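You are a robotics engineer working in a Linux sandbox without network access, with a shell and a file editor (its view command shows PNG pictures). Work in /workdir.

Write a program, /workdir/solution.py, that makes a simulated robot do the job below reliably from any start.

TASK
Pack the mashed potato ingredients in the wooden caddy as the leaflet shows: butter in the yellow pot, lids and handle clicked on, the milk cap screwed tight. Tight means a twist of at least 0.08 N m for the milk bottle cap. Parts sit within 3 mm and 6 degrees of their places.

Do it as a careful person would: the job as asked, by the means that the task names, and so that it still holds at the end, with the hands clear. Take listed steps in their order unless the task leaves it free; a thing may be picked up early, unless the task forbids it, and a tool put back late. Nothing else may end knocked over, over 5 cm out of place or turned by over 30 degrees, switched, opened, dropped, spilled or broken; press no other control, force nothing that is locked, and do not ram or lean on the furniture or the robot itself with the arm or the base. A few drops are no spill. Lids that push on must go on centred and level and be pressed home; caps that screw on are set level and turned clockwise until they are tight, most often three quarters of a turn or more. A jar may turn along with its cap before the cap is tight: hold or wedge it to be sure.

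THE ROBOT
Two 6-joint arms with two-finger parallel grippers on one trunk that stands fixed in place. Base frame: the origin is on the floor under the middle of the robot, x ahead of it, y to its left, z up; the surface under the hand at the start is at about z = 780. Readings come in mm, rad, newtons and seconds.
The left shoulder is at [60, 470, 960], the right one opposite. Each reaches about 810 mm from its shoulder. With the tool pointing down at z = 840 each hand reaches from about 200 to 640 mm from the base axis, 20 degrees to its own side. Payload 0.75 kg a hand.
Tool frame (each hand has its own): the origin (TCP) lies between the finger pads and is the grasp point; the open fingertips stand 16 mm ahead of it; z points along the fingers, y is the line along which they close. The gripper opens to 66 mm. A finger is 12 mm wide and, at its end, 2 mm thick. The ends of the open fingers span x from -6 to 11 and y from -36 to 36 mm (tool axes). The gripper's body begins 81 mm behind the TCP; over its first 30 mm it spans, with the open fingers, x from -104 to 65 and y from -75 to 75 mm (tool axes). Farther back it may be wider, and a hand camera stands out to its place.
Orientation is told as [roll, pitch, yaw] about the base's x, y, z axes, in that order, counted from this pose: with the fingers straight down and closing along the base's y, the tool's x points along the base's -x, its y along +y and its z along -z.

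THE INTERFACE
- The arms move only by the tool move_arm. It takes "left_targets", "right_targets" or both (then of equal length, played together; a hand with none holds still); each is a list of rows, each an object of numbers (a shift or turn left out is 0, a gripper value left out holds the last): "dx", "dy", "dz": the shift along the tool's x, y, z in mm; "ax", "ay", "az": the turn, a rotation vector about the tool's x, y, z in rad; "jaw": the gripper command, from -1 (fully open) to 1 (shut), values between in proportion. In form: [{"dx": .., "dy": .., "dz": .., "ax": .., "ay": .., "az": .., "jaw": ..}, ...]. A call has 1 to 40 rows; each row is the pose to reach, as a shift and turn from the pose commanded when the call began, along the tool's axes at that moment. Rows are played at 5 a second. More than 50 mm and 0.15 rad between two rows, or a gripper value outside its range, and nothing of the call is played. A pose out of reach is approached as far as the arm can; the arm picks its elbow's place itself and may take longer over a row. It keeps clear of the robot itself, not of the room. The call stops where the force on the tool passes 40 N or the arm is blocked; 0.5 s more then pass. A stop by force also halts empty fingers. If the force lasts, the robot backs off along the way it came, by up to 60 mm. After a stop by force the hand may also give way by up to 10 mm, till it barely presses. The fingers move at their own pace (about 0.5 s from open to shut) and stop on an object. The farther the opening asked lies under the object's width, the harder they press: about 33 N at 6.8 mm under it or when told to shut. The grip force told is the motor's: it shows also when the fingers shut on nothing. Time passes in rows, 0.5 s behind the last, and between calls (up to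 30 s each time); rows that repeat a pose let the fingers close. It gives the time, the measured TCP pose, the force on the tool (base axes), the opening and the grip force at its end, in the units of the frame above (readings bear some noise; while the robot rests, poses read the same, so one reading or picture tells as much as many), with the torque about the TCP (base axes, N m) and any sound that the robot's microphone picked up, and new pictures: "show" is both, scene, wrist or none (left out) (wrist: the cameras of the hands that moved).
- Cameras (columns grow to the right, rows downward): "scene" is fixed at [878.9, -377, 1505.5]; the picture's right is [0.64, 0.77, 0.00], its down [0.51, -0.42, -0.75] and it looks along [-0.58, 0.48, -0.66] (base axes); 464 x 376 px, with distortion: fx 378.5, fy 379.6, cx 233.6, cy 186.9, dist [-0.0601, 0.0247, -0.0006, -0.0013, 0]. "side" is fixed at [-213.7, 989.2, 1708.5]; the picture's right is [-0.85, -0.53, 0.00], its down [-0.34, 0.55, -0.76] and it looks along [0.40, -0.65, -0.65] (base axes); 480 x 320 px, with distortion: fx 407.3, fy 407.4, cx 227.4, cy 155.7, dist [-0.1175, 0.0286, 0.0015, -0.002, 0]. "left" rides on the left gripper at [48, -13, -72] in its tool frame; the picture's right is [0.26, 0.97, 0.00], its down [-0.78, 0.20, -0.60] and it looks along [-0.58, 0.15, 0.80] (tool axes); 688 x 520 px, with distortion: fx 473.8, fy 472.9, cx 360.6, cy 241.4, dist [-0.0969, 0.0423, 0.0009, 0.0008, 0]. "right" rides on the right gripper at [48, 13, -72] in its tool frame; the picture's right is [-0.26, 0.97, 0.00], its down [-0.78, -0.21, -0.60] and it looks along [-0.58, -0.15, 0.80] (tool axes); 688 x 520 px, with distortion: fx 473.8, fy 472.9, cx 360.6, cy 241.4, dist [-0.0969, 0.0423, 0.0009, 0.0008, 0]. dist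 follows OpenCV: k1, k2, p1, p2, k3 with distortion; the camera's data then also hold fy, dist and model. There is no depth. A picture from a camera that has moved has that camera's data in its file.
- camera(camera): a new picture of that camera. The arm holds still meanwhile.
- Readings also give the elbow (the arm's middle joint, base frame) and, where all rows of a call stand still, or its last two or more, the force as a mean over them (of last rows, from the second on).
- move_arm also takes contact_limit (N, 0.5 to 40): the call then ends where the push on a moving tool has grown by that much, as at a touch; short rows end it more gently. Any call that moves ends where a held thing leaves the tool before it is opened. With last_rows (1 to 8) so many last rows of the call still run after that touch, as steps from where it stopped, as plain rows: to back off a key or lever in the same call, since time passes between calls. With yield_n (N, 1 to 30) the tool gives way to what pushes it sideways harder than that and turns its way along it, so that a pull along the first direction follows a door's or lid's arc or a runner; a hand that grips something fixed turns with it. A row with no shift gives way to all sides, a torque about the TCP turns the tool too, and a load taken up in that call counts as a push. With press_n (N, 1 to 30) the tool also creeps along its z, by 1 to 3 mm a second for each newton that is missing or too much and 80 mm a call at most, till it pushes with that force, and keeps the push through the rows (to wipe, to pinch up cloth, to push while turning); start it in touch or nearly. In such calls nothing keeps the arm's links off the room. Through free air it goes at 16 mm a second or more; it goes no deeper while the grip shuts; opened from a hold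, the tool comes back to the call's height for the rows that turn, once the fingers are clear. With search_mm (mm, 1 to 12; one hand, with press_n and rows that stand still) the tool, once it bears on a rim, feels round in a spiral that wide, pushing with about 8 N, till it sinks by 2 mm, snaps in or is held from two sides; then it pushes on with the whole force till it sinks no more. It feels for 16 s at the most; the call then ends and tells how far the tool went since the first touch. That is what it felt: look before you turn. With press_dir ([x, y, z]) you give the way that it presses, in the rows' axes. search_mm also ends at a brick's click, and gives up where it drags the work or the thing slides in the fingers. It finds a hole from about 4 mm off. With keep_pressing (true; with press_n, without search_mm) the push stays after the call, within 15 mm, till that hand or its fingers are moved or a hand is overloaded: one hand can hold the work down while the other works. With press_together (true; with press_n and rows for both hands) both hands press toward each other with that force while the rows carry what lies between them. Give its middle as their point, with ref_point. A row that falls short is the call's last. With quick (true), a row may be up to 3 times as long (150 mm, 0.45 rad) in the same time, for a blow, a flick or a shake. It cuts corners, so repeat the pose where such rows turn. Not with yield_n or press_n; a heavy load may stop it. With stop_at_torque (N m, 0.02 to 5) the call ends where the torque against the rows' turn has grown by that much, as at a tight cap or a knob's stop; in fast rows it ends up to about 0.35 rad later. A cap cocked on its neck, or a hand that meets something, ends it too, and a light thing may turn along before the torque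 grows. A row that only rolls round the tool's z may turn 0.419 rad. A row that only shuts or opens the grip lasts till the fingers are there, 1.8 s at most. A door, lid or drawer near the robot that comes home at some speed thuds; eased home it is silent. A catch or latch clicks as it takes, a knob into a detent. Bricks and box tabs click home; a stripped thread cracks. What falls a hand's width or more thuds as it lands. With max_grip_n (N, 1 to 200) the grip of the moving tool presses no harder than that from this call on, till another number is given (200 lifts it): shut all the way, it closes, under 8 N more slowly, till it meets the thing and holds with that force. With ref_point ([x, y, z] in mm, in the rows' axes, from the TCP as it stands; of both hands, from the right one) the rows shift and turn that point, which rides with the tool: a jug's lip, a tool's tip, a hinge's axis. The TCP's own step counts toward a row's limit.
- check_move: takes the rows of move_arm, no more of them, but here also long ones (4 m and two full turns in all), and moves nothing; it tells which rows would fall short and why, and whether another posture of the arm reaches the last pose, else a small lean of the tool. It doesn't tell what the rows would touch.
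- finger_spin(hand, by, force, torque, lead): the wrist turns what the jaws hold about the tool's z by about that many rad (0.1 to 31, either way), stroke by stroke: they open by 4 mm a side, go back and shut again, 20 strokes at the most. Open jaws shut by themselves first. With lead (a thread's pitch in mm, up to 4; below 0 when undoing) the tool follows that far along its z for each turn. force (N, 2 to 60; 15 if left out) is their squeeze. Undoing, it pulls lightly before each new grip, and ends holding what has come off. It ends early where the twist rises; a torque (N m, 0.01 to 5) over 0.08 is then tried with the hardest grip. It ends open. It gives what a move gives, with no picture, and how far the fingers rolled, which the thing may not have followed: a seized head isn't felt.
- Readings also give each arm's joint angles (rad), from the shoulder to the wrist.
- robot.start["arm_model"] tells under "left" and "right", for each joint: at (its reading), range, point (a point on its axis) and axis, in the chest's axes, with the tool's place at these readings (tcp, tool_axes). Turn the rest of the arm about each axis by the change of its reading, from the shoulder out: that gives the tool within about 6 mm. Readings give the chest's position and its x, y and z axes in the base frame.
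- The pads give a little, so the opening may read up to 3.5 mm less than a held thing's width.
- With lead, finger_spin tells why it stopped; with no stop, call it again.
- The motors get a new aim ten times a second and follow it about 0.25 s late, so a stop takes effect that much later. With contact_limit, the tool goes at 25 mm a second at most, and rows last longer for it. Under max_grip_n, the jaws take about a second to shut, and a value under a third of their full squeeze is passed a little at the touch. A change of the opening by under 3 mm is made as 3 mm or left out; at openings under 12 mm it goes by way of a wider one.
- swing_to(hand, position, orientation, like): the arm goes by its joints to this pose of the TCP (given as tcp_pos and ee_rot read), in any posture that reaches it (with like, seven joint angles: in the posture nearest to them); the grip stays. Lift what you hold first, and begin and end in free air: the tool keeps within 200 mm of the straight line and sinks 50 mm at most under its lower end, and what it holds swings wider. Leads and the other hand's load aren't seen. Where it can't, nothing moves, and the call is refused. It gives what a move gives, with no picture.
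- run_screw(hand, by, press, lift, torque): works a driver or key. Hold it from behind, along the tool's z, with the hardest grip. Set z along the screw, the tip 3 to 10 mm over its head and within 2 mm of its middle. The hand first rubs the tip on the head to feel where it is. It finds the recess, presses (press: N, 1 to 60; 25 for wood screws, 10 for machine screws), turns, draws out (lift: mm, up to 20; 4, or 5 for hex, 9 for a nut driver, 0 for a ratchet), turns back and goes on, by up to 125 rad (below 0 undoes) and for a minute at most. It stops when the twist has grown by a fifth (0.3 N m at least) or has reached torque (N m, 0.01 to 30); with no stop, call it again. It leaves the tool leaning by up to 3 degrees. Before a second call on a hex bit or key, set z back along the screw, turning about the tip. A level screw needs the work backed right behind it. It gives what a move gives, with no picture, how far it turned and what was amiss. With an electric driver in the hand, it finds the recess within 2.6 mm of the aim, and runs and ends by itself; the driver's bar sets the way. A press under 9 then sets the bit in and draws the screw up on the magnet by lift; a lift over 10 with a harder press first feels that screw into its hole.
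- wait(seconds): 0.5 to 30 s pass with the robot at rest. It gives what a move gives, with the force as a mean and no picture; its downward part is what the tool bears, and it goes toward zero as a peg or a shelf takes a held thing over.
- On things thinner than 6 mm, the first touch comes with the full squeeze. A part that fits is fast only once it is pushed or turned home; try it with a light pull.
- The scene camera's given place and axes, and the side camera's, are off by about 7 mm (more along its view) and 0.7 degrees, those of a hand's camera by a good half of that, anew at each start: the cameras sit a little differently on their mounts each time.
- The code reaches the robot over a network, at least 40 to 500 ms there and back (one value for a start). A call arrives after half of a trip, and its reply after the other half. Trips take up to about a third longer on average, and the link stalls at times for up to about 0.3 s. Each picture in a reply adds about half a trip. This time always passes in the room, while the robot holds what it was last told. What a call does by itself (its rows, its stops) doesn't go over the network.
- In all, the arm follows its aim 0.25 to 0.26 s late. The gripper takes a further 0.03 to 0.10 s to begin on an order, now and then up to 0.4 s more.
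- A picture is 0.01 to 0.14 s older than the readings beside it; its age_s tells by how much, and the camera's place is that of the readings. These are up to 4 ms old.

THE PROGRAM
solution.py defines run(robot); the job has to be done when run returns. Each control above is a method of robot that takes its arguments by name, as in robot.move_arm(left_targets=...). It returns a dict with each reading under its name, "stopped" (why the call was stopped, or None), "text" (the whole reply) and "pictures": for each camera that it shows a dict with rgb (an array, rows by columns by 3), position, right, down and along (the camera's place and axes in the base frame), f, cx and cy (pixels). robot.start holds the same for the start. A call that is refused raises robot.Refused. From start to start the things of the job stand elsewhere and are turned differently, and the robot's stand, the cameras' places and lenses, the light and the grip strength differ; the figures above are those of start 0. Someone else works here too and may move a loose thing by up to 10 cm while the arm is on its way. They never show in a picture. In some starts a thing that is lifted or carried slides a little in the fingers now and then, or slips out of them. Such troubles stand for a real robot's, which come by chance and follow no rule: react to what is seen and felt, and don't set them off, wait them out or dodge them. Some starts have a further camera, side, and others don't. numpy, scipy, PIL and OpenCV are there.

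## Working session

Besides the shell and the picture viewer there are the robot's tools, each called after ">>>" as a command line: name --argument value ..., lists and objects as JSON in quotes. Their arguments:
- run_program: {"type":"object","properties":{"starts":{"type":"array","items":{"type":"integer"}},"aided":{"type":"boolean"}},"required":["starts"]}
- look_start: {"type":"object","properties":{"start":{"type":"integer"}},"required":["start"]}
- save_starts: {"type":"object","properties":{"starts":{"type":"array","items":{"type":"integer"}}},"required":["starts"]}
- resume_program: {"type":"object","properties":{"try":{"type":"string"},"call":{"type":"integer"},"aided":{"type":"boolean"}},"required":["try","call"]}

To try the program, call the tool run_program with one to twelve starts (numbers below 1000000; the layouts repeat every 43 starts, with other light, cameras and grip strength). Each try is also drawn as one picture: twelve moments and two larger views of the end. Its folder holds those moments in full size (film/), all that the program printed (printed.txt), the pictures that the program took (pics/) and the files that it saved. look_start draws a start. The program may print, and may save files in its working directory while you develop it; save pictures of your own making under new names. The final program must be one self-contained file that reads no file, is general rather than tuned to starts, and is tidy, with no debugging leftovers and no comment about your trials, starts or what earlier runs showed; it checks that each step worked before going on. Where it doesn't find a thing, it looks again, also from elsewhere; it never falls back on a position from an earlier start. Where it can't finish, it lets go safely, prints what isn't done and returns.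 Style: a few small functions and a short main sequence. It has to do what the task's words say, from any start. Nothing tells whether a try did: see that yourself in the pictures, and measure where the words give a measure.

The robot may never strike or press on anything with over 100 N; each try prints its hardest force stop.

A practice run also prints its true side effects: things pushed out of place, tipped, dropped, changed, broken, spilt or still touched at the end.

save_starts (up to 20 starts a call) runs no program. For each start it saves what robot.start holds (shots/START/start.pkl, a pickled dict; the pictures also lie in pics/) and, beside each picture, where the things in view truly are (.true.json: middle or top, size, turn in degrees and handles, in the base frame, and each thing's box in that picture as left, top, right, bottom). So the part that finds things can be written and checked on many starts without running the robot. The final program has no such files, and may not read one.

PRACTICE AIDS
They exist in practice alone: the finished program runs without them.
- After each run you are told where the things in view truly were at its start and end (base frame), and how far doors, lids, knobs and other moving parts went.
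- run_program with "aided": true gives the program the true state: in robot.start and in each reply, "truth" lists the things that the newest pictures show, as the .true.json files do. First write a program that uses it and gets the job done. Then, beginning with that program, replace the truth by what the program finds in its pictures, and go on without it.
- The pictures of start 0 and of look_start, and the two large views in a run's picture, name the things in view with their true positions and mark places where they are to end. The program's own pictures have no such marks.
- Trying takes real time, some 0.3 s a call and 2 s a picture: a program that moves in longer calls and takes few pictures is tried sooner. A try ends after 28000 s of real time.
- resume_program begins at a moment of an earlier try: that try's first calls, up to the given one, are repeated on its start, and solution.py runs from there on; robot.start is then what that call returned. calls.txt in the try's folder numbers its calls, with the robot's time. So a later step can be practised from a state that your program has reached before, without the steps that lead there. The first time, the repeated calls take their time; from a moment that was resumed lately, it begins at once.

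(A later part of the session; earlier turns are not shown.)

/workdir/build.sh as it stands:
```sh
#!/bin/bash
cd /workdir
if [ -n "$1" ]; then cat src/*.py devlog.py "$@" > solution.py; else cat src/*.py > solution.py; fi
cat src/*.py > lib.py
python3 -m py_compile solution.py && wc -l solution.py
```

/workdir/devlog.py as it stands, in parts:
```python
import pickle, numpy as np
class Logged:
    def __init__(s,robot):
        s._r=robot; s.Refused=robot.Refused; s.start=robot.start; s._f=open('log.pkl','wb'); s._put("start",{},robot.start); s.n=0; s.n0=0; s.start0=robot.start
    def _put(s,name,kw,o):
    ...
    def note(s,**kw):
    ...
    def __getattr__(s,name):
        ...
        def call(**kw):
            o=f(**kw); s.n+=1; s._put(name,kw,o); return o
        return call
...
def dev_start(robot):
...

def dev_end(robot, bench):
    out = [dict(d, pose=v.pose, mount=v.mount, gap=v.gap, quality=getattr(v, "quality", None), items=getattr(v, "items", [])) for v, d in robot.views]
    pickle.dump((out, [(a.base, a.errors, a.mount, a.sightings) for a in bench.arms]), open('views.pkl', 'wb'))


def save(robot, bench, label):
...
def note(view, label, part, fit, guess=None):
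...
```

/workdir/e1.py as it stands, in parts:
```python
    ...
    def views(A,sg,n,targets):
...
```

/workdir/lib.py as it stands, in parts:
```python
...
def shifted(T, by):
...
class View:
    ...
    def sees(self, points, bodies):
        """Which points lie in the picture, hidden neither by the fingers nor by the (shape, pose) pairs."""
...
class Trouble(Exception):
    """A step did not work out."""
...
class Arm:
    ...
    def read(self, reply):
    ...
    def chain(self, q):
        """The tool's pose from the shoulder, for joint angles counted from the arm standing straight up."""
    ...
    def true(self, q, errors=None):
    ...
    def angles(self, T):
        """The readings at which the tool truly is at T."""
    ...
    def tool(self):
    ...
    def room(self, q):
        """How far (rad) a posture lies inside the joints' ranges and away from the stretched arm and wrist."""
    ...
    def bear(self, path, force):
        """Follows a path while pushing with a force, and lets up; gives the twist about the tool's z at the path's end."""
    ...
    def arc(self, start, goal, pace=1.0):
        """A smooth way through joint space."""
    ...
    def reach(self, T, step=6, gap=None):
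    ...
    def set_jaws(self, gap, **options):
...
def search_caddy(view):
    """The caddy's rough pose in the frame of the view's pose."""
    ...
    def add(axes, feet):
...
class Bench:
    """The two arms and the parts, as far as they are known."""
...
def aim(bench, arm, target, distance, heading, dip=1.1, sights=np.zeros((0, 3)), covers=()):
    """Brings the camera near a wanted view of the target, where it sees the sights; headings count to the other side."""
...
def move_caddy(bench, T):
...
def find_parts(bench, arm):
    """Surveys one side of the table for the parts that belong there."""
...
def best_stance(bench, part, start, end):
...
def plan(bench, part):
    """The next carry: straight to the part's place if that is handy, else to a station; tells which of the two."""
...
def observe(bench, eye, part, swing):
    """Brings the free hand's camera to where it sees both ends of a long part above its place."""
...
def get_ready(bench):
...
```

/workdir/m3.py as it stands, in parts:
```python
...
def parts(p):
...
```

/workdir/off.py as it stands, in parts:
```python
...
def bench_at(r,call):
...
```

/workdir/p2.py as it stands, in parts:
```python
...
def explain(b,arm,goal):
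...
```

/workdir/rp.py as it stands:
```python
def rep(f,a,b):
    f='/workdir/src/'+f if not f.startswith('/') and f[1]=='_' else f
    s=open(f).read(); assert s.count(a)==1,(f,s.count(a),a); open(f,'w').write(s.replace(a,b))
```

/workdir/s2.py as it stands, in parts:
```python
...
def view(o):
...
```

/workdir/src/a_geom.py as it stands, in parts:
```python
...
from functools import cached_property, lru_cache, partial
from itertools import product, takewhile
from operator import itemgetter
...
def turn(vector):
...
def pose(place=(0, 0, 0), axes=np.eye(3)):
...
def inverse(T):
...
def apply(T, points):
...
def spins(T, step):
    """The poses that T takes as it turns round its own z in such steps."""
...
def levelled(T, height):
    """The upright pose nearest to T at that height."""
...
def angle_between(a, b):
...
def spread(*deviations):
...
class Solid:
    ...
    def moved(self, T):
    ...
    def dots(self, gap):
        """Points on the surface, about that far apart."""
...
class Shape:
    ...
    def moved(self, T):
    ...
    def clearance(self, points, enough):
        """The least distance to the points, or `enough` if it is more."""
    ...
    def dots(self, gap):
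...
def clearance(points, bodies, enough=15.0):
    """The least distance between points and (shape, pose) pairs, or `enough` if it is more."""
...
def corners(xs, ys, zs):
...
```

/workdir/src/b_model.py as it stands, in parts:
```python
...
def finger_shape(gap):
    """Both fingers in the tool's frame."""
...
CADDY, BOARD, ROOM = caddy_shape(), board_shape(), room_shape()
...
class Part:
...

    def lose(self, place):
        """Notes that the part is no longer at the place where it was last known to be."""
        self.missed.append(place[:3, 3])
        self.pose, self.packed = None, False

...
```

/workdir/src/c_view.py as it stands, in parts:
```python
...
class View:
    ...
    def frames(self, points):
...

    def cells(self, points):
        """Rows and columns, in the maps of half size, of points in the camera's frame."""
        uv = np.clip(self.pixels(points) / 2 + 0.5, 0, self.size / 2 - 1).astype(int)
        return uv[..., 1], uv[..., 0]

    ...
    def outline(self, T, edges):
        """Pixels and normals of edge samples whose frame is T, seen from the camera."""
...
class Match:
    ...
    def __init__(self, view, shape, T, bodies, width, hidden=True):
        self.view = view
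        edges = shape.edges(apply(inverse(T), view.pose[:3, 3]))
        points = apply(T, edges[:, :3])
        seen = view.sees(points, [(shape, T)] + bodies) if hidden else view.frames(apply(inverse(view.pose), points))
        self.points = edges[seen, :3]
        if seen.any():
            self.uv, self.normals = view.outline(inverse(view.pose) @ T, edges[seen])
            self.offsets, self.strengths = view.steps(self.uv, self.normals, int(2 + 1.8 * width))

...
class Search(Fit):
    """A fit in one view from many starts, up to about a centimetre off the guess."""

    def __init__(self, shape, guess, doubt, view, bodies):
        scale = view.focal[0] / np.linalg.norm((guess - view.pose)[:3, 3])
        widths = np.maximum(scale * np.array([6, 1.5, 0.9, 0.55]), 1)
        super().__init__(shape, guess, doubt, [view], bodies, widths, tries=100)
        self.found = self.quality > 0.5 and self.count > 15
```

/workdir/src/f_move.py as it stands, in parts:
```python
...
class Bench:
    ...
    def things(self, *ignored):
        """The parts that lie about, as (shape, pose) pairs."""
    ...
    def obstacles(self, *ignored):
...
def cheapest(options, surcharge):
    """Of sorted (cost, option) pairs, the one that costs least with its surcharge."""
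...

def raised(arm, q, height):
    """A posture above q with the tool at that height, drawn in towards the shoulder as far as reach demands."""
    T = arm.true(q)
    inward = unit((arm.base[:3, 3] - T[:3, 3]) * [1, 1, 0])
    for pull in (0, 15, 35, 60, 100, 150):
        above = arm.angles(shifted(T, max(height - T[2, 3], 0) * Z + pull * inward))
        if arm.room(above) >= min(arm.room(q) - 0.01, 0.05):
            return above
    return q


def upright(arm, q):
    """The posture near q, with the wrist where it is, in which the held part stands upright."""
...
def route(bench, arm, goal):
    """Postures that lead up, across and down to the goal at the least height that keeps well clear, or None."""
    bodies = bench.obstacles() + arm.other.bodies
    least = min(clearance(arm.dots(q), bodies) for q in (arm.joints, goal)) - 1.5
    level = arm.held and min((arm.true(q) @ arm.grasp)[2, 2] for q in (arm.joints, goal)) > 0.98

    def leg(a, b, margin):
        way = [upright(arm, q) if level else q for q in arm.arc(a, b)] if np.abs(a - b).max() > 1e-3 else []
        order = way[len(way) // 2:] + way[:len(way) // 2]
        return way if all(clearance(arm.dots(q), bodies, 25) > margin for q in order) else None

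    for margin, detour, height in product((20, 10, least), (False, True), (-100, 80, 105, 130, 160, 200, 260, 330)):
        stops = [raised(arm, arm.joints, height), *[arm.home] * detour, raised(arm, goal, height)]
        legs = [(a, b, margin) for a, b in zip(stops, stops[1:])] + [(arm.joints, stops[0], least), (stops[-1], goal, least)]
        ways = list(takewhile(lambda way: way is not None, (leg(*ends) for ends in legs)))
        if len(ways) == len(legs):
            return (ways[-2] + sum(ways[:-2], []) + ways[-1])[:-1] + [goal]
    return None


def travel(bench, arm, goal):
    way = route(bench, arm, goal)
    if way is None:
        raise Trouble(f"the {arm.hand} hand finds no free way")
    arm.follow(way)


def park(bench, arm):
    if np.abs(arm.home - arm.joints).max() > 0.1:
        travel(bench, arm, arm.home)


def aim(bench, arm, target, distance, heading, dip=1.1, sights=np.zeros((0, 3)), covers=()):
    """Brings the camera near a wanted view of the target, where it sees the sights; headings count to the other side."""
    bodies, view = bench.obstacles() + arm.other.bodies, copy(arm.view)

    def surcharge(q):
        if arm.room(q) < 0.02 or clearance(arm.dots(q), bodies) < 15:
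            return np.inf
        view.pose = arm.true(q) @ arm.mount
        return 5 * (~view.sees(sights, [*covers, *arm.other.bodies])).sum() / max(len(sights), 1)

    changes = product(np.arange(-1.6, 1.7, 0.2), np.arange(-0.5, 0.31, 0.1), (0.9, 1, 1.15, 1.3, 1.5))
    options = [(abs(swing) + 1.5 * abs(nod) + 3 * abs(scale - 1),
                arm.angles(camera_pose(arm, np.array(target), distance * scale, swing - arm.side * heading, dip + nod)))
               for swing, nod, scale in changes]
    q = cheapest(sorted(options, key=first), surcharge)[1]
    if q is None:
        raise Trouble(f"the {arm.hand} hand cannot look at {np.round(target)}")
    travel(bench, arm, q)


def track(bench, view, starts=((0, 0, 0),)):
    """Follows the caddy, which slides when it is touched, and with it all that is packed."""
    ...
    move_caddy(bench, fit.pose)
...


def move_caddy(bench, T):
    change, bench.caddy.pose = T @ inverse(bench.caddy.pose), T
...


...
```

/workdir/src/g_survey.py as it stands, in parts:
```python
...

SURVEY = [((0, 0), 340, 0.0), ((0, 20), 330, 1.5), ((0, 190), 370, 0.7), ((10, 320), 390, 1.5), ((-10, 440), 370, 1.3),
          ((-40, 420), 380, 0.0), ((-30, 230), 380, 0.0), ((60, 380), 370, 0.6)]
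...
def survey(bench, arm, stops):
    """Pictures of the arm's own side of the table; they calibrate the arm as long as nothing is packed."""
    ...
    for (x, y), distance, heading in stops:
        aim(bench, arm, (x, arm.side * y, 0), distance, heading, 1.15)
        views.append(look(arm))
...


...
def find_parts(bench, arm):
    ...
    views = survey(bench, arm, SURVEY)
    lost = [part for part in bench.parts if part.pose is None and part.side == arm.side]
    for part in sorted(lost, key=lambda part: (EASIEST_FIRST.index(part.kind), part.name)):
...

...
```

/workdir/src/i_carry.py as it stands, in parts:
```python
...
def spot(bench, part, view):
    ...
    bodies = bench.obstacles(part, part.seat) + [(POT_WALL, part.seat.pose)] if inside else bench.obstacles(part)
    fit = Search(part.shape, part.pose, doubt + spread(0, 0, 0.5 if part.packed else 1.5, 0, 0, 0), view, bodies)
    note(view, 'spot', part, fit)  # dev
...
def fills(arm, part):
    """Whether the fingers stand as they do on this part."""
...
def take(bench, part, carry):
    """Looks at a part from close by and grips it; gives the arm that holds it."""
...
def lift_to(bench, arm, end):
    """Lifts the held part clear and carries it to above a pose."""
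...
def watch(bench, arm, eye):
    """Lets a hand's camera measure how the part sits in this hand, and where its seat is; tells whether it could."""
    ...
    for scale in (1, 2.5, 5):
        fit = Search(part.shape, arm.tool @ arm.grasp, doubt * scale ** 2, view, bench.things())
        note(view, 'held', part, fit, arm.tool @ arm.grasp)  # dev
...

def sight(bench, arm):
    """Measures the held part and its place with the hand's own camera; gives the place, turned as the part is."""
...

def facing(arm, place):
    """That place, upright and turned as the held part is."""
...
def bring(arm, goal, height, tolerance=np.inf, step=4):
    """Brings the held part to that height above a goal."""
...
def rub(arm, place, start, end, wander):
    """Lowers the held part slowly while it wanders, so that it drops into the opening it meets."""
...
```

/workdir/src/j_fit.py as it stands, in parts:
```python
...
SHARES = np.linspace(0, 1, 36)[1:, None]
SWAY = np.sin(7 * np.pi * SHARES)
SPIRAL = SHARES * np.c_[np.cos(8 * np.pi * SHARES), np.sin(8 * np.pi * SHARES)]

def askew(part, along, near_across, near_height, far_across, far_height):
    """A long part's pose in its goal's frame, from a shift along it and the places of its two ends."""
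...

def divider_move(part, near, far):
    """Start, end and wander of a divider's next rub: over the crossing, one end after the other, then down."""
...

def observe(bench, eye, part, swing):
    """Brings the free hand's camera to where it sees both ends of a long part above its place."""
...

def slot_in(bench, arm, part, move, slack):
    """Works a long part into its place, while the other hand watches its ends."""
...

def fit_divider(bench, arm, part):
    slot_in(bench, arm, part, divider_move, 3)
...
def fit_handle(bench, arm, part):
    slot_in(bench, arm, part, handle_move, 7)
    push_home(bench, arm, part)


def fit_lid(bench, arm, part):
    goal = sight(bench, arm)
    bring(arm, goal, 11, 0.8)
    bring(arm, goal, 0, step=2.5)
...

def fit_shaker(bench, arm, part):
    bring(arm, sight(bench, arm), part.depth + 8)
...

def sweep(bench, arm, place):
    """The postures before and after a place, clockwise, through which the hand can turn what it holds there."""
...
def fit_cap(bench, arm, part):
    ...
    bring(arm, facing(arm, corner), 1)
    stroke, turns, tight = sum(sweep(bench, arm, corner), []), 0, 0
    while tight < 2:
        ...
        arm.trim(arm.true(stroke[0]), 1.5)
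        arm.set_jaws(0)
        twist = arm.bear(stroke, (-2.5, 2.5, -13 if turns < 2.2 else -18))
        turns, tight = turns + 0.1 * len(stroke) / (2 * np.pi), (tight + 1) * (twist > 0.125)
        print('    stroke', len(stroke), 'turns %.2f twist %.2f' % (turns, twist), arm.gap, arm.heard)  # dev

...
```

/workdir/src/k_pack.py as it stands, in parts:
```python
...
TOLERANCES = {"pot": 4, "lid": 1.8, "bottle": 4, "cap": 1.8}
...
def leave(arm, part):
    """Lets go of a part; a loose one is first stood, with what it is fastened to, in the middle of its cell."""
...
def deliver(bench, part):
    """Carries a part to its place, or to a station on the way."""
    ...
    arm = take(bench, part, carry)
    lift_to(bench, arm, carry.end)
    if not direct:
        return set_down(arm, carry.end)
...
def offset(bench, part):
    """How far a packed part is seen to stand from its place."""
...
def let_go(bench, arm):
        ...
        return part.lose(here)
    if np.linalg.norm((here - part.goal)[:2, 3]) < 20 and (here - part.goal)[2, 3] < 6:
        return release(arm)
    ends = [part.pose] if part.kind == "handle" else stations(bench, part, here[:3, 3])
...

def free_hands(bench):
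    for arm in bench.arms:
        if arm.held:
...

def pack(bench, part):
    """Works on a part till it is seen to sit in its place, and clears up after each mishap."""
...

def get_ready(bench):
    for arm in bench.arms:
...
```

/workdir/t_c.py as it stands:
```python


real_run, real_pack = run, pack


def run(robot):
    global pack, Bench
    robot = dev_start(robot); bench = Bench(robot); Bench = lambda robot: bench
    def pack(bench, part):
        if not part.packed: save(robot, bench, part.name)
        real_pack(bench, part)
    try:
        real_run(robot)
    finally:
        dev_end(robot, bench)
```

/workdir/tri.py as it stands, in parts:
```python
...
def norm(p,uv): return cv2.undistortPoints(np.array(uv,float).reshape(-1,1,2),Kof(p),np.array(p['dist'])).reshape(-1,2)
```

```bash
cd /workdir
cat > e_.py <<'EOF'
from rp import rep
# ---- router
rep('f_move.py', '''    bodies = bench.obstacles() + arm.other.bodies
    least = min(clearance(arm.dots(q), bodies) for q in (arm.joints, goal)) - 1.5
    level = arm.held and min((arm.true(q) @ arm.grasp)[2, 2] for q in (arm.joints, goal)) > 0.98

    def leg(a, b, margin):
        way = [upright(arm, q) if level else q for q in arm.arc(a, b)] if np.abs(a - b).max() > 1e-3 else []
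        order = way[len(way) // 2:] + way[:len(way) // 2]
        return way if all(clearance(arm.dots(q), bodies, 25) > margin for q in order) else None

    for margin, detour, height in product((20, 10, least), (False, True), (-100, 80, 105, 130, 160, 200, 260, 330)):
        stops = [raised(arm, arm.joints, height), *[arm.home] * detour, raised(arm, goal, height)]
        legs = [(a, b, margin) for a, b in zip(stops, stops[1:])] + [(arm.joints, stops[0], least), (stops[-1], goal, least)]
        ways = list(takewhile(lambda way: way is not None, (leg(*ends) for ends in legs)))
        if len(ways) == len(legs):
            return (ways[-2] + sum(ways[:-2], []) + ways[-1])[:-1] + [goal]
    return None
''', '''    bodies, ends = bench.obstacles() + arm.other.bodies, (arm.joints, goal)
    gaps = lambda dots: np.array([clearance(dots, [body], 25) for body in bodies])
    least = np.minimum(np.minimum(*(gaps(arm.dots(q)) for q in ends)) - 2, 8)
    level = arm.held and min((arm.true(q) @ arm.grasp)[2, 2] for q in ends) > 0.98

    def leg(a, b, margin):
        way = [upright(arm, q) if level else q for q in arm.arc(a, b)] if np.abs(a - b).max() > 1e-3 else []
        order = way[len(way) // 2:] + way[:len(way) // 2]
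        return way if all((gaps(arm.dots(q)) > margin).all() for q in order) else None

    def exits(end):
        for change in np.random.default_rng(0).normal(0, 0.2, (120, 6)):
            q = raised(arm, upright(arm, end + change) if level else end + change, 120)
            if arm.room(q) > 0 and gaps(arm.dots(q)).min() > 20 and leg(end, q, least) is not None:
                yield q

    lifts = [[raised(arm, q, height) for q in ends] for height in (-100, 80, 105, 130, 160, 200, 260, 330)]
    odd_ways = ((least, detour, pair) for pair in zip(*map(exits, ends)) for detour in (0, 1))
    for margin, detour, (out, back) in chain(product((20, 10, least), (0, 1), lifts), odd_ways):
        stops = [out, *[arm.home] * detour, back]
        legs = [(a, b, margin) for a, b in zip(stops, stops[1:])] + [(arm.joints, out, least), (back, goal, least)]
        ways = list(takewhile(lambda way: way is not None, (leg(*leg_ends) for leg_ends in legs)))
        if len(ways) == len(legs):
            return (ways[-2] + sum(ways[:-2], []) + ways[-1])[:-1] + [goal]
    return None
''')
rep('a_geom.py','from itertools import product, takewhile','from itertools import chain, product, takewhile')
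rep('f_move.py','''        view.pose = arm.true(q) @ arm.mount
        return 5 * (~view.sees(sights, [*covers, *arm.other.bodies])).sum() / max(len(sights), 1)
''','''        view.pose = arm.true(q) @ arm.mount
        hidden = (~view.sees(sights, [*covers, *arm.other.bodies])).sum() / max(len(sights), 1)
        return 5 * hidden + (45 - clearance(arm.dots(q), arm.other.bodies, 45)) / 20
''')
rep('f_move.py','''    q = cheapest(sorted(options, key=first), surcharge)[1]
    if q is None:
        raise Trouble(f"the {arm.hand} hand cannot look at {np.round(target)}")
    travel(bench, arm, q)
''','''    for _ in range(4):
        q = cheapest(sorted(options, key=first), surcharge)[1]
        if q is not None:
            with suppress(Trouble):
                return travel(bench, arm, q)
            options = [option for option in options if np.abs(option[1] - q).max() > 0.3]
    raise Trouble(f"the {arm.hand} hand cannot look at {np.round(target)}")
''')
EOF
python3 e_.py; ./build.sh t_c.py
cat > p3.py <<'EOF'
from p2 import *
import time
def held_at(r,call,name):
    b=bench_at(r,call); p=[p for p in b.parts if p.name==name][0]
    o=[o for o in b.views if o['call']<=call and any(n==name for n,T in o['items']) and not o['held']][-1]
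    a=b.arms[o['hand']=='right']; k=[k for k in range(o['call'],call+1) if 'max_grip_n' in b.L[k][1]][0]
    a.read(b.L[k][2]); a.grasp=inverse(a.tool)@o['items'][-1][1]; a.read(b.L[call][2]); a.held=p
    return b,a,p
def show(b,arm,q):
    t=time.time(); w=route(b,arm,q); print(arm.hand,arm.true(q)[:3,3],'route',w and len(w),'%.1fs'%(time.time()-t))
    if not w: raise Trouble()
if __name__=='__main__':
  b=bench_at('037_start0',838); b.parts[-1].pose=b.parts[-1].goal; show(b,b.arms[1],b.arms[1].home)
  L=bench_at('037_start9',340).L
  for k in range(327,340): print(k,list(L[k][1])[0],len(list(L[k][1].values())[0]),L[k][2]['left_tcp_pos'],L[k][2]['left_finger_gap'])
EOF
python3 p3.py
```

```text
1892 solution.py
right [ -57.82 -566.88  319.17] route 40 3.3s
327 right_targets 3 [478.2, 129.1, 941.4] 65.8
328 right_targets 27 [478.2, 129.1, 941.4] 65.8
329 right_targets 9 [478.2, 129.1, 941.4] 65.8
330 left_targets 3 [478.2, 129.1, 941.4] 65.8
331 left_targets 27 [499.1, 394.7, 902.4] 65.8
332 left_targets 8 [492.4, 414.8, 877.0] 65.8
333 left_targets 1 [492.5, 414.8, 877.1] 65.8
334 left_targets 7 [513.5, 424.5, 869.5] 65.8
335 left_targets 9 [519.2, 430.0, 847.2] 65.8
336 left_targets 4 [520.7, 427.4, 847.1] 65.8
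337 left_targets 4 [521.0, 428.6, 847.5] 65.8
338 left_targets 3 [520.8, 428.9, 847.6] 48.3
339 left_targets 8 [520.0, 429.2, 869.6] 48.3
```

```bash
cd /workdir; cat > p5.py <<'EOF'
from p3 import *
b0=bench_at('037_start9',327); p=b0.parts[3]; c,d=plan(b0,p)
b,a,p=held_at('037_start9',339,'yellow pot')
g=a.angles(shifted(c.end,(p.depth+15)*Z)@inverse(a.grasp))
print(a.room(g)); explain(b,a,g); show(b,a,g)
b=bench_at('037_start20',280); a=b.arms[1]; p=b.parts[1]; a.held=p
move_caddy(b,[T for o in b.views if o['call']==175 for n,T in o['items'] if n=='caddy'][0])
a.grasp=inverse(a.tool)@shifted(p.goal,53*Z)
lib.travel=show
t=time.time(); observe(b,b.arms[0],p,0); print(time.time()-t)
EOF
python3 p5.py
```

```text
0.09061602688776171
left tool [  6.13 379.49  76.13] [-0.18  0.53  1.64  0.33  0.7  -0.86] other [-259.64 -525.56  321.08] [ 0.   -0.32  1.7  -0.    1.76  0.  ] 
 goal [ 33.02   6.15 113.63] [-0.76  1.15  0.39  0.18  1.29 -0.54]
 start purple pot 11 goal right short divider 15
  h 105 purple pot 14 right short divider 15 ['purple pot 31', 'butter 36', 'caddy 32', 'left short divider 18']
  h 200 board 40 board 40 ['board 40', 'board 40', 'board 40', 'board 40']
  h 330 board 40 board 40 ['board 40', 'board 40', 'board 40', 'board 40']
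left [ 33.02   6.15 113.63] route 21 0.1s
left [-143.23  140.8   134.48] route 18 0.0s
0.29500532150268555
```

```bash
cd /workdir; for s in 036_start6 036_start14 037_start0 037_start3 037_start9; do echo == $s; awk '/^    held (butter|.* lid|milk cap|.* top)/{h=$0; n=NR} /^    track/&&NR==n+1{t=$3" "$4; n2=NR} /^    spot/&&NR==n2+1{sub(/ *held /,"",h); sub(/\[.*/,"",h); s=$0; sub(/ *spot /,"",s); sub(/ [^ ]* [^ ]* [^ ]*\]/,"]",s); print "  " h "| " t " | " s}' runs/$s/printed.txt; done | cut -c1-110
```

```text
== 036_start6
  butter q0.81 n54 | q0.91 n147 | yellow pot q0.84 n80 [-0.2 0.0 0.0]
  yellow lid q0.80 n75 | q0.90 n133 | yellow pot q0.76 n64 [-0.6 0.3 0.6]
  green lid q0.81 n70 | q0.79 n316 | green pot q0.85 n64 [-0.1 0.2 0.3]
  blue lid q0.89 n70 | q0.66 n177 | blue pot q0.84 n76 [0.1 0.0 -0.1]
  purple lid q0.93 n68 | q0.73 n290 | purple pot q0.85 n91 [-0.1 0.6 0.7]
  milk cap q0.89 n51 | q0.75 n230 | milk bottle q0.90 n56 [0.1 0.7 0.1]
  salt top q0.89 n67 | q0.71 n213 | salt q0.88 n64 [-0.2 -0.5 0.3]
  pepper top q0.89 n70 | q0.75 n294 | pepper q0.84 n76 [0.3 -0.8 -0.6]
== 036_start14
  butter q0.83 n54 | q0.76 n247 | yellow pot q0.86 n118 [-0.1 0.0 -0.1]
  yellow lid q0.85 n72 | q0.86 n145 | yellow pot q0.73 n57 [0.6 0.1 0.2]
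  green lid q0.94 n68 | q0.84 n327 | green pot q0.79 n59 [0.3 0.4 0.2]
  blue lid q0.93 n69 | q0.77 n169 | blue pot q0.75 n70 [-0.5 0.2 -0.0]
  purple lid q0.90 n68 | q0.78 n306 | purple pot q0.80 n75 [-0.2 0.5 0.6]
  milk cap q0.94 n45 | q0.70 n179 | milk bottle q0.81 n86 [-0.2 0.4 0.1]
  salt top q0.82 n70 | q0.72 n232 | salt q0.63 n57 [-0.2 -0.4 0.5]
  pepper top q0.94 n66 | q0.67 n325 | pepper q0.82 n50 [-0.3 0.9 1.2]
== 037_start0
  butter q0.80 n51 | q0.77 n272 | yellow pot q0.89 n127 [-0.1 0.0 0.2]
  yellow lid q0.93 n43 | q0.79 n271 | yellow pot q0.00 n0 [0.0 0.0 0.0]
  yellow lid q0.96 n43 | q0.78 n280 | yellow pot q0.00 n0 [0.0 0.0 0.0]
  yellow lid q0.93 n43 | q0.78 n294 | yellow pot q0.00 n0 [0.0 0.0 0.0]
  yellow lid q0.87 n72 | q0.84 n158 | yellow pot q0.81 n63 [-0.4 0.2 0.7]
  green lid q0.93 n68 | q0.83 n363 | green pot q0.80 n72 [-0.0 0.2 0.4]
  blue lid q0.91 n69 | q0.69 n156 | blue pot q0.77 n67 [-0.4 0.6 0.0]
  purple lid q0.90 n69 | q0.79 n303 | purple pot q0.75 n56 [-0.6 0.3 0.5]
  milk cap q0.93 n50 | q0.64 n196 | milk bottle q0.73 n51 [0.1 -0.5 0.7]
  salt top q0.92 n68 | q0.72 n225 | salt q0.85 n56 [-0.2 -0.0 0.3]
  pepper top q0.94 n66 | q0.68 n318 | pepper q0.88 n67 [-0.3 0.1 0.2]
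== 037_start3
  butter q0.78 n57 | q0.77 n391 | yellow pot q0.88 n41 [0.3 -0.3 0.5]
  yellow lid q0.80 n73 | q0.85 n109 | yellow pot q0.73 n64 [-1.1 0.3 -0.4]
  green lid q0.73 n73 | q0.78 n185 | green pot q0.85 n60 [0.0 -0.1 -0.2]
  blue lid q0.75 n71 | q0.78 n155 | blue pot q0.78 n81 [0.5 -1.3 -1.7]
  purple lid q0.78 n70 | q0.78 n220 | purple pot q0.80 n78 [-0.1 0.2 0.2]
  milk cap q0.90 n52 | q0.83 n43 | milk bottle q0.64 n29 [3.5 0.5 0.4]
  salt top q0.86 n68 | q0.68 n222 | salt q0.65 n58 [-0.6 0.6 -0.2]
  pepper top q0.87 n66 | q0.67 n285 | pepper q0.83 n71 [-0.2 0.0 0.1]
== 037_start9
  butter q0.79 n53 | q0.85 n151 | yellow pot q0.85 n69 [-0.4 -0.1 0.1]
  yellow lid q0.82 n72 | q0.89 n125 | yellow pot q0.80 n51 [-0.6 0.3 0.4]
  green lid q0.82 n72 | q0.81 n297 | green pot q0.83 n57 [-0.2 0.2 0.5]
  blue lid q0.75 n70 | q0.73 n140 | blue pot q0.81 n65 [0.5 -0.1 -0.3]
  purple lid q0.78 n73 | q0.72 n211 | purple pot q0.79 n67 [0.0 0.3 0.6]
  milk cap q0.95 n50 | q0.71 n92 | milk bottle q0.42 n29 [3.6 1.8 0.3]
  milk cap q0.97 n50 | q0.72 n90 | milk bottle q0.42 n28 [4.3 1.9 0.5]
  milk cap q0.97 n50 | q0.71 n95 | milk bottle q0.52 n25 [0.9 -0.4 0.3]
```

```bash
cd /workdir; cat > e_.py <<'EOF'
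from rp import rep
import re
def cut(f,a,b,new):
    f='/workdir/src/'+f; s=open(f).read(); i=s.index(a); j=s.index(b,i) if b else len(s); open(f,'w').write(s[:i]+new+s[j:])
rep('a_geom.py','chain, product, takewhile','chain, islice, product, takewhile')
rep('c_view.py','''    def cells(self, points):''','''    def shown(self, shape, T, bodies):
        """The edge samples of a shape that are to be seen."""
        edges = shape.edges(apply(inverse(T), self.pose[:3, 3]))
        return edges[self.sees(apply(T, edges[:, :3]), [(shape, T), *bodies])]

    def cells(self, points):''')
cut('c_view.py','''        self.view = view
        edges = shape.edges(''','''            self.offsets, self.strengths''','''        edges = view.shown(shape, T, bodies) if hidden else np.vstack(shape.lines)
        edges = edges[view.frames(apply(inverse(view.pose) @ T, edges[:, :3]))]
        self.view, self.points = view, edges[:, :3]
        if len(edges):
            self.uv, self.normals = view.outline(inverse(view.pose) @ T, edges)
''')
rep('f_move.py','''def raised(arm, q, height):''','''def choices(options, surcharge, apart):
    """The cheapest of (cost, posture) pairs one after another, each that far (rad) from those before it."""
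    options = sorted(options, key=first)
    while (q := cheapest(options, surcharge)[1]) is not None:
        yield q
        options = [option for option in options if np.abs(option[1] - q).max() > apart]


def raised(arm, q, height):''')
cut('f_move.py','''    for _ in range(4):
        q = cheapest''','''    raise Trouble(f"the {arm.hand} hand cannot look''','''    for q in islice(choices(options, surcharge, 0.3), 4):
        with suppress(Trouble):
            return travel(bench, arm, q)
''')
cut('f_move.py','def track(','def move_caddy','''def caddy_guesses(bench, view):
    """Ever wider sets of poses at which to look for the caddy."""
    here = levelled(bench.caddy.pose, 0)
    yield [here]
    yield [shifted(here, by) for by in corners((-10, 0, 10), (-10, 0, 10), [0])]
    if np.linalg.norm((view.pose - here)[:3, 3]) > 250:
        yield [levelled(search_caddy(view), 0)]


def track(bench, view):
    """Follows the caddy, which slides when it is touched, and with it all that is packed; tells whether it is seen."""
    dividers = [part for part in bench.parts if part.packed and part.kind == "divider"]
    shape = sum((part.shape.moved(part.place) for part in dividers), CADDY)
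    doubt, bodies = spread(3, 3, 1.5, 0.005, 0.005, 0.02), bench.things(bench.caddy, *dividers)
    for guesses in caddy_guesses(bench, view):
        fit = max((Search(shape, T, doubt, [view], bodies) for T in guesses), key=lambda fit: fit.quality)
        note(view, 'track', bench.caddy, fit)  # dev
        if fit.quality > 0.55 and fit.count > 40:
            move_caddy(bench, fit.pose)
            return True
    return False


''')
rep('c_view.py','''    """A fit in one view from many starts, up to about a centimetre off the guess."""

    def __init__(self, shape, guess, doubt, view, bodies):
        scale = view.focal[0] / np.linalg.norm((guess - view.pose)[:3, 3])''','''    """A fit from many starts, up to about a centimetre off the guess."""

    def __init__(self, shape, guess, doubt, views, bodies):
        scale = views[0].focal[0] / np.linalg.norm((guess - views[0].pose)[:3, 3])''')
rep('c_view.py','super().__init__(shape, guess, doubt, [view], bodies, widths, tries=100)','super().__init__(shape, guess, doubt, views, bodies, widths, tries=100)')
rep('i_carry.py','0, 0, 0), view, bodies)','0, 0, 0), [view], bodies)')
rep('i_carry.py','scale ** 2, view, bench.things())','scale ** 2, [view], bench.things())')
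cut('i_carry.py','def sight(','def facing(','''def vantages(bench, arm):
    """Postures near the present one from which the hand's camera sees the caddy and the seat past the held part."""
    part, view, bodies = arm.held, copy(arm.view), bench.obstacles() + arm.other.bodies
    view.fingers = finger_shape(arm.gap)

    def surcharge(q):
        if arm.room(q) < 0 or clearance(arm.dots(q), bodies) < min(clearance(arm.dots(arm.joints), bodies), 8):
            return np.inf
        view.pose, covers = arm.true(q) @ arm.mount, [(part.shape, arm.true(q) @ arm.grasp)]
        counts = [len(view.shown(*thing.body, bench.things(thing) + covers)) for thing in (bench.caddy, part.seat)]
        return 3 * np.maximum(1 - np.divide(counts, (100, 55)), 0).sum()

    shifts = corners(range(-75, 76, 25), range(-75, 76, 25), (0, 25, 60))
    return choices([(np.linalg.norm(by) / 100, arm.angles(shifted(arm.tool, by))) for by in shifts], surcharge, 0.08)


def sight(bench, arm):
    """Measures the held part and its place with the hand's own camera; gives the place, turned as the part is."""
    start = arm.joints
    for q in islice(vantages(bench, arm), 3):
        travel(bench, arm, q)
        if watch(bench, arm, arm):
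            travel(bench, arm, start)
            return facing(arm, arm.held.goal)
    raise Trouble(f"the {arm.held.name} or its place is not to be seen")


''')
rep('f_move.py','''def travel(bench, arm, goal):
    way = route(bench, arm, goal)
''','''def travel(bench, arm, goal):
    way = route(bench, arm, goal) if np.abs(goal - arm.joints).max() > 0.01 else []
''')
cut('j_fit.py','SWAY = ','SPIRAL','SWAY = (0.4 + 0.6 * SHARES) * np.sin(7 * np.pi * SHARES)\n')
cut('j_fit.py','def divider_move','def observe','''def divider_move(part, first_end, second_end):
    """Start, end and wander of a divider's next rub, by its ends' heights: the crossing, each end in turn, then down."""
    now = (0, 0, first_end, 0, second_end)
    if not part.slots[0] and first_end + second_end > 68:
        return (0, 0, 41, 0, 41), (0, 0, 29, 0, 29), SWAY * (2, 5, 0, 5, 0)
    if first_end > 20:
        return np.minimum(now, (-1, 0, 27, 0, 32)), (1, 0, 14, 0, 26), SWAY * (0, 7, 0, 0, 0)
    if second_end > 20:
        return np.add(now, (1, 0, 0, 0, 0)), (1.5, 0, 14, 0, 10), SWAY * (0, 0, 0, 8, 0)
    return now, (0, 0, -5, 0, -5), SWAY * (0, 2, 0, 2, 0)


def handle_move(part, first_end, second_end):
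    """The same for the handle: one leg after the other, then down."""
    now = (0, 0, first_end, 0, second_end)
    if first_end > 19:
        return (-1, 0, 26, 0, 34), (-1, 0, 14, 0, 27), 4 * SPIRAL @ np.eye(2, 5)
    if second_end > 19:
        return now, (0, 0, 12, 0, 11), SWAY * (0, 0, 0, 8, 0)
    return now, (0, 0, 0, 0, 0), SWAY * (0, 1, 0, 1, 0)


''')
cut('j_fit.py','def slot_in','def fit_divider','''def ends_of(arm, part):
    """The goal of a held long part and its ends' misses; the first end is the lower one, or the one nearer the arm."""
    tip = lambda T: apply(T, part.half * X)
    held = min(spins(arm.tool @ arm.grasp, np.pi), key=lambda T: 30 * tip(T)[2] + np.linalg.norm(tip(T) - arm.base[:3, 3]))
    arm.grasp = inverse(arm.tool) @ held
    goal, tips = max(spins(part.goal, np.pi), key=lambda T: T[:3, 0] @ held[:3, 0]), np.outer([part.half, -part.half], X)
    return goal, apply(inverse(goal) @ held, tips) - tips


def slot_in(bench, arm, part, move, slack):
    """Works a long part into its place, while the other hand watches its ends; lifts it where it sticks."""
    observe(bench, arm.other, part, 0)
    upward, lowest, stuck = arm.grasp[:3, 2], np.inf, 0
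    for attempt in range(24):
        if not watch(bench, arm, arm.other):
            observe(bench, arm.other, part, 0.6 * np.cos(2 * attempt))
            continue
        goal, ends = ends_of(arm, part)
        heights, astray = ends[:, 2], ((np.abs(ends[:, :2]).max(1) > 6) & (ends[:, 2] < 18)).any()
        stuck, lowest = (stuck + 1) * (heights.sum() > lowest - 3), min(lowest, heights.sum())
        print('   ends', np.round(ends[0], 1), np.round(ends[1], 1))  # dev
        if heights.max() < slack + 1.5 * stuck and not astray:
            return
        if angle_between(upward, arm.grasp[:3, 2]) > 0.3:
            break
        if stuck > 2 or astray:
            arm.reach(shifted(arm.tool, (part.depth + 6 - heights.min()) * Z), 3)
            lowest = np.inf
        else:
            rub(arm, lambda *numbers: goal @ askew(part, *numbers), *move(part, *heights))
    raise Trouble(f"the {part.name} does not go in")


''')
cut('j_fit.py','def askew','def divider_move','''def askew(part, along, first_across, first_height, second_across, second_height):
    """A long part's pose in its goal's frame, from a shift along it and the places of its two ends."""
    ends = np.array([[along, first_across, first_height], [along, second_across, second_height]])
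    _, yaw, pitch = (ends[0] - ends[1]) / (2 * part.half)
    return pose(ends.mean(0), turn([0, -pitch, yaw]))


''')
rep('j_fit.py','''    slot_in(bench, arm, part, handle_move, 7)
''','''    slot_in(bench, arm, part, handle_move, 7)
    park(bench, arm.other)
''')
cut('j_fit.py','def fit_shaker','def sweep','''def settle(bench, arm, rest):
    """Rubs the held part into its ring or over its neck, till it rests at that height above its goal."""
    for radius in (1.5, 3, 2, 4, 3):
        goal = shifted(sight(bench, arm), rest * Z)
        bring(arm, goal, 14, 1)
        rub(arm, lambda *by: shifted(goal, by), (0, 0, 11), (0, 0, 3), radius * SPIRAL @ np.eye(2, 3))
        bring(arm, goal, -1)
        if (arm.tool @ arm.grasp - goal)[2, 3] < 5:
            return goal
        bring(arm, goal, 22)
    raise Trouble(f"the {arm.held.name} does not settle")


def fit_shaker(bench, arm, part):
    bring(arm, sight(bench, arm), part.depth + 8)
    bring(arm, facing(arm, part.goal), 17)
    settle(bench, arm, 0)


''')
cut('j_fit.py','''    goal = sight(bench, arm)
    bring(arm, goal, 15, 0.8)''','''    stroke, turns, tight = ''','''    if not part.seated(arm.tool @ arm.grasp):
        goal = settle(bench, arm, 3)
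        arm.bear([arm.joints] + sweep(bench, arm, goal)[1], -6 * Z)
    corner = facing(arm, part.seat.goal @ shifted(part.place, (-10, 10, 1)))
    bring(arm, corner, 1)
''')
rep('j_fit.py','''        arm.set_jaws(0)
        twist =''','''        arm.set_jaws(0)
        if not fills(arm, part):
            raise Trouble("the cap has come off")
        twist =''')
rep('b_model.py','''    def lose(self, place):''','''    def seated(self, T):
        """Whether the part at T would rest on or in its seat."""
        miss = (T - self.goal)[:3, 3]
        return np.hypot(*miss[:2]) < 20 and miss[2] < 8

    def lose(self, place):''')
rep('k_pack.py','''    if np.linalg.norm((here - part.goal)[:2, 3]) < 20 and (here - part.goal)[2, 3] < 6:
''','''    if part.seated(here):
''')
rep('k_pack.py','''    lift_to(bench, arm, carry.end)
    if not direct:''','''    if not (direct and part.kind == "cap" and part.seated(part.pose)):
        lift_to(bench, arm, carry.end)
    if not direct:''')
rep('g_survey.py','''SURVEY = [((0, 0), 340, 0.0), ((0, 20), 330, 1.5),''','''CLOSE_UPS = [((40, -40), 200, 0.9), ((20, 0), 200, 0.0), ((0, -20), 200, 1.7)]
SURVEY = [((0, 0), 340, 0.0), ((0, 20), 330, 1.5),''')
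rep('g_survey.py','distance, heading, 1.15)','distance, heading, 1.15 if distance > 250 else 0.95)')
rep('g_survey.py','''    lost = [part for part''','''    lost = [part for part''')
rep('k_pack.py','''        park(bench, arm)


def finish''','''    for arm in bench.arms[::-1]:
        survey(bench, arm, CLOSE_UPS)


def finish''')
rep('k_pack.py','''            free_hands(bench)
            if not part.packed:''','''            if attempt and troubled:
                recover(bench, bench.arms[part.side < 0])
            if not part.packed:''')
cut('k_pack.py','def pack(','def get_ready','''def recover(bench, arm):
    """Frees the hands after a mishap and sees where the caddy stands."""
    free_hands(bench)
    if not track(bench, *survey(bench, arm, [(bench.caddy.pose[:2, 3] * [1, arm.side], 340, 0.7)])):
        print("The caddy is hard to see.")


def pack(bench, part):
    """Works on a part till it is seen to sit in its place, and clears up after each mishap."""
    troubled = False
    for attempt in range(12):
        try:
            if troubled:
                recover(bench, bench.arms[part.side < 0])
            troubled = False
            if not part.packed:
                deliver(bench, part)
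            elif not isinstance(part, Round) or offset(bench, part) < TOLERANCES.get(part.kind, 8) + 0.1 * attempt:
                return
            else:
                leave(take(bench, part, best_stance(bench, part, part.pose, part.pose)), part)
        except Trouble as trouble:
            print("Trying again:", trouble)
            troubled = True
    raise Trouble(f"the {part.name} does not come to sit in its place")


''')
EOF
python3 e_.py; sed -n '/^def get_ready/,/^def finish/p' src/k_pack.py; grep -n "Search(" src/*.py | cut -c1-150
```

```text
def get_ready(bench):
    for arm in bench.arms:
        arm.follow(arm.arc(arm.joints, arm.home))
    for arm in bench.arms:
        find_caddy(bench, arm)
        find_parts(bench, arm)
    for arm in bench.arms[::-1]:
        survey(bench, arm, CLOSE_UPS)


def finish(bench):
src/c_view.py:189:class Search(Fit):
src/f_move.py:134:        fit = max((Search(shape, T, doubt, [view], bodies) for T in guesses), key=lambda fit: fit.quality)
src/i_carry.py:20:    fit = Search(part.shape, part.pose, doubt + spread(0, 0, 0.5 if part.packed else 1.5, 0, 0, 0), [view], bodies)
src/i_carry.py:101:        fit = Search(part.shape, arm.tool @ arm.grasp, doubt * scale ** 2, [view], bench.things())
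```

```bash
cd /workdir; cat >> rp.py <<'EOF'
def cut(f,a,b,new):
    f='/workdir/src/'+f; s=open(f).read(); i=s.index(a); j=s.index(b,i) if b else len(s); open(f,'w').write(s[:i]+new+s[j:])
EOF
cat > e_.py <<'EOF'
from rp import *
rep('k_pack.py','''        find_parts(bench, arm)
''','''        find_parts(bench, arm)
        park(bench, arm)
''')
cut('k_pack.py','def recover(','def get_ready','''def recover(bench, arm):
    """Frees the hands after a mishap and sees where the caddy stands."""
    with suppress(Trouble):
        free_hands(bench)
        track(bench, *survey(bench, arm, [(bench.caddy.pose[:2, 3] * [1, arm.side], 340, 0.7)]))


def pack(bench, part):
    """Works on a part till it is seen to sit in its place, and clears up after each mishap."""
    for attempt in range(12):
        try:
            free_hands(bench)
            if not part.packed:
                deliver(bench, part)
            elif not isinstance(part, Round) or offset(bench, part) < TOLERANCES.get(part.kind, 8) + 0.1 * attempt:
                return
            else:
                leave(take(bench, part, best_stance(bench, part, part.pose, part.pose)), part)
        except Trouble as trouble:
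            print("Trying again:", trouble)
            recover(bench, bench.arms[part.side < 0])
    raise Trouble(f"the {part.name} does not come to sit in its place")


''')
rep('/workdir/devlog.py','''            o=f(**kw); s.n+=1; s._put(name,kw,o); return o''','''            t=time.time(); o=f(**kw); o['wall']=time.time()-t; s.waited+=o['wall']; s.n+=1; s._put(name,kw,o)
            if time.time()-s.t0>s.limit: raise KeyboardInterrupt('wall limit')
            return o''')
rep('/workdir/devlog.py','s.n=0; s.n0=0;','s.n=0; s.n0=0; s.waited=0; s.t0=time.time(); s.limit=globals().get("WALL",3600);')
rep('/workdir/devlog.py','import pickle, numpy as np','import pickle, time, resource, numpy as np')
rep('/workdir/devlog.py','''def dev_end(robot, bench):
''','''def dev_end(robot, bench):
    print('wall %.0f waited %.0f cpu %.0f MB %.0f calls %d' % (time.time() - robot.t0, robot.waited, time.process_time(), resource.getrusage(0).ru_maxrss / 1e3, robot.n))
''')
rep('/workdir/devlog.py','    import time\n','')
EOF
python3 e_.py
cat > t_e.py <<'EOF'


WALL = 2100
real_slot_in = slot_in


def slot_in(bench, arm, part, move, slack):
    if part.kind == 'handle':
        sights = apply(part.goal, corners((-part.half, part.half), [0], [28, 45, 70, 100]))
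        grasp = arm.grasp
        for distance, heading, dip in ((300, 1.5, 0.6), (320, 0.9, 0.6), (330, -0.4, 0.7)):
            with suppress(Trouble):
                aim(bench, arm.other, part.goal[:3, 3] + 75 * Z, distance, heading, dip, sights, bench.things())
                print('  extra', bench.robot.n + 1); watch(bench, arm, arm.other); arm.grasp = grasp
    real_slot_in(bench, arm, part, move, slack)


def run(robot):
    robot = dev_start(robot); bench = Bench(robot)
    try:
        get_ready(bench)
        for part in bench.parts[:3] + bench.parts[-1:]:
            save(robot, bench, part.name)
            pack(bench, part)
        finish(bench)
    finally:
        dev_end(robot, bench)
EOF
./build.sh t_e.py; python3 -m pyflakes lib.py 2>/dev/null | grep -v "'fmt'\|'note'\|'at'\|'tell'\|'truth'"; cat > p5.py <<'EOF'
from p3 import *
for r,call,name in (('037_start0',418,'yellow lid'),('037_start9',612,'milk cap')):
  b=bench_at(r,call); o=[o for o in b.views if o['held']==name][0]; print(o['call'])
  b,a,p=held_at(r,o['call'],name)
  t=time.time()
  for q in islice(vantages(b,a),3): print(a.true(q)[:3,3]-a.tool[:3,3], time.time()-t)
EOF
python3 p5.py
```

```text
1980 solution.py
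417
[-25. -25.  -0.] 0.13760995864868164
[-50.  -0.  -0.] 0.36041688919067383
[-50. -25.  -0.] 0.5620882511138916
606
[-50. -50.   0.] 1.1423873901367188
[-50. -25.  -0.] 2.2107350826263428
[-75. -25.  -0.] 3.2154970169067383
```

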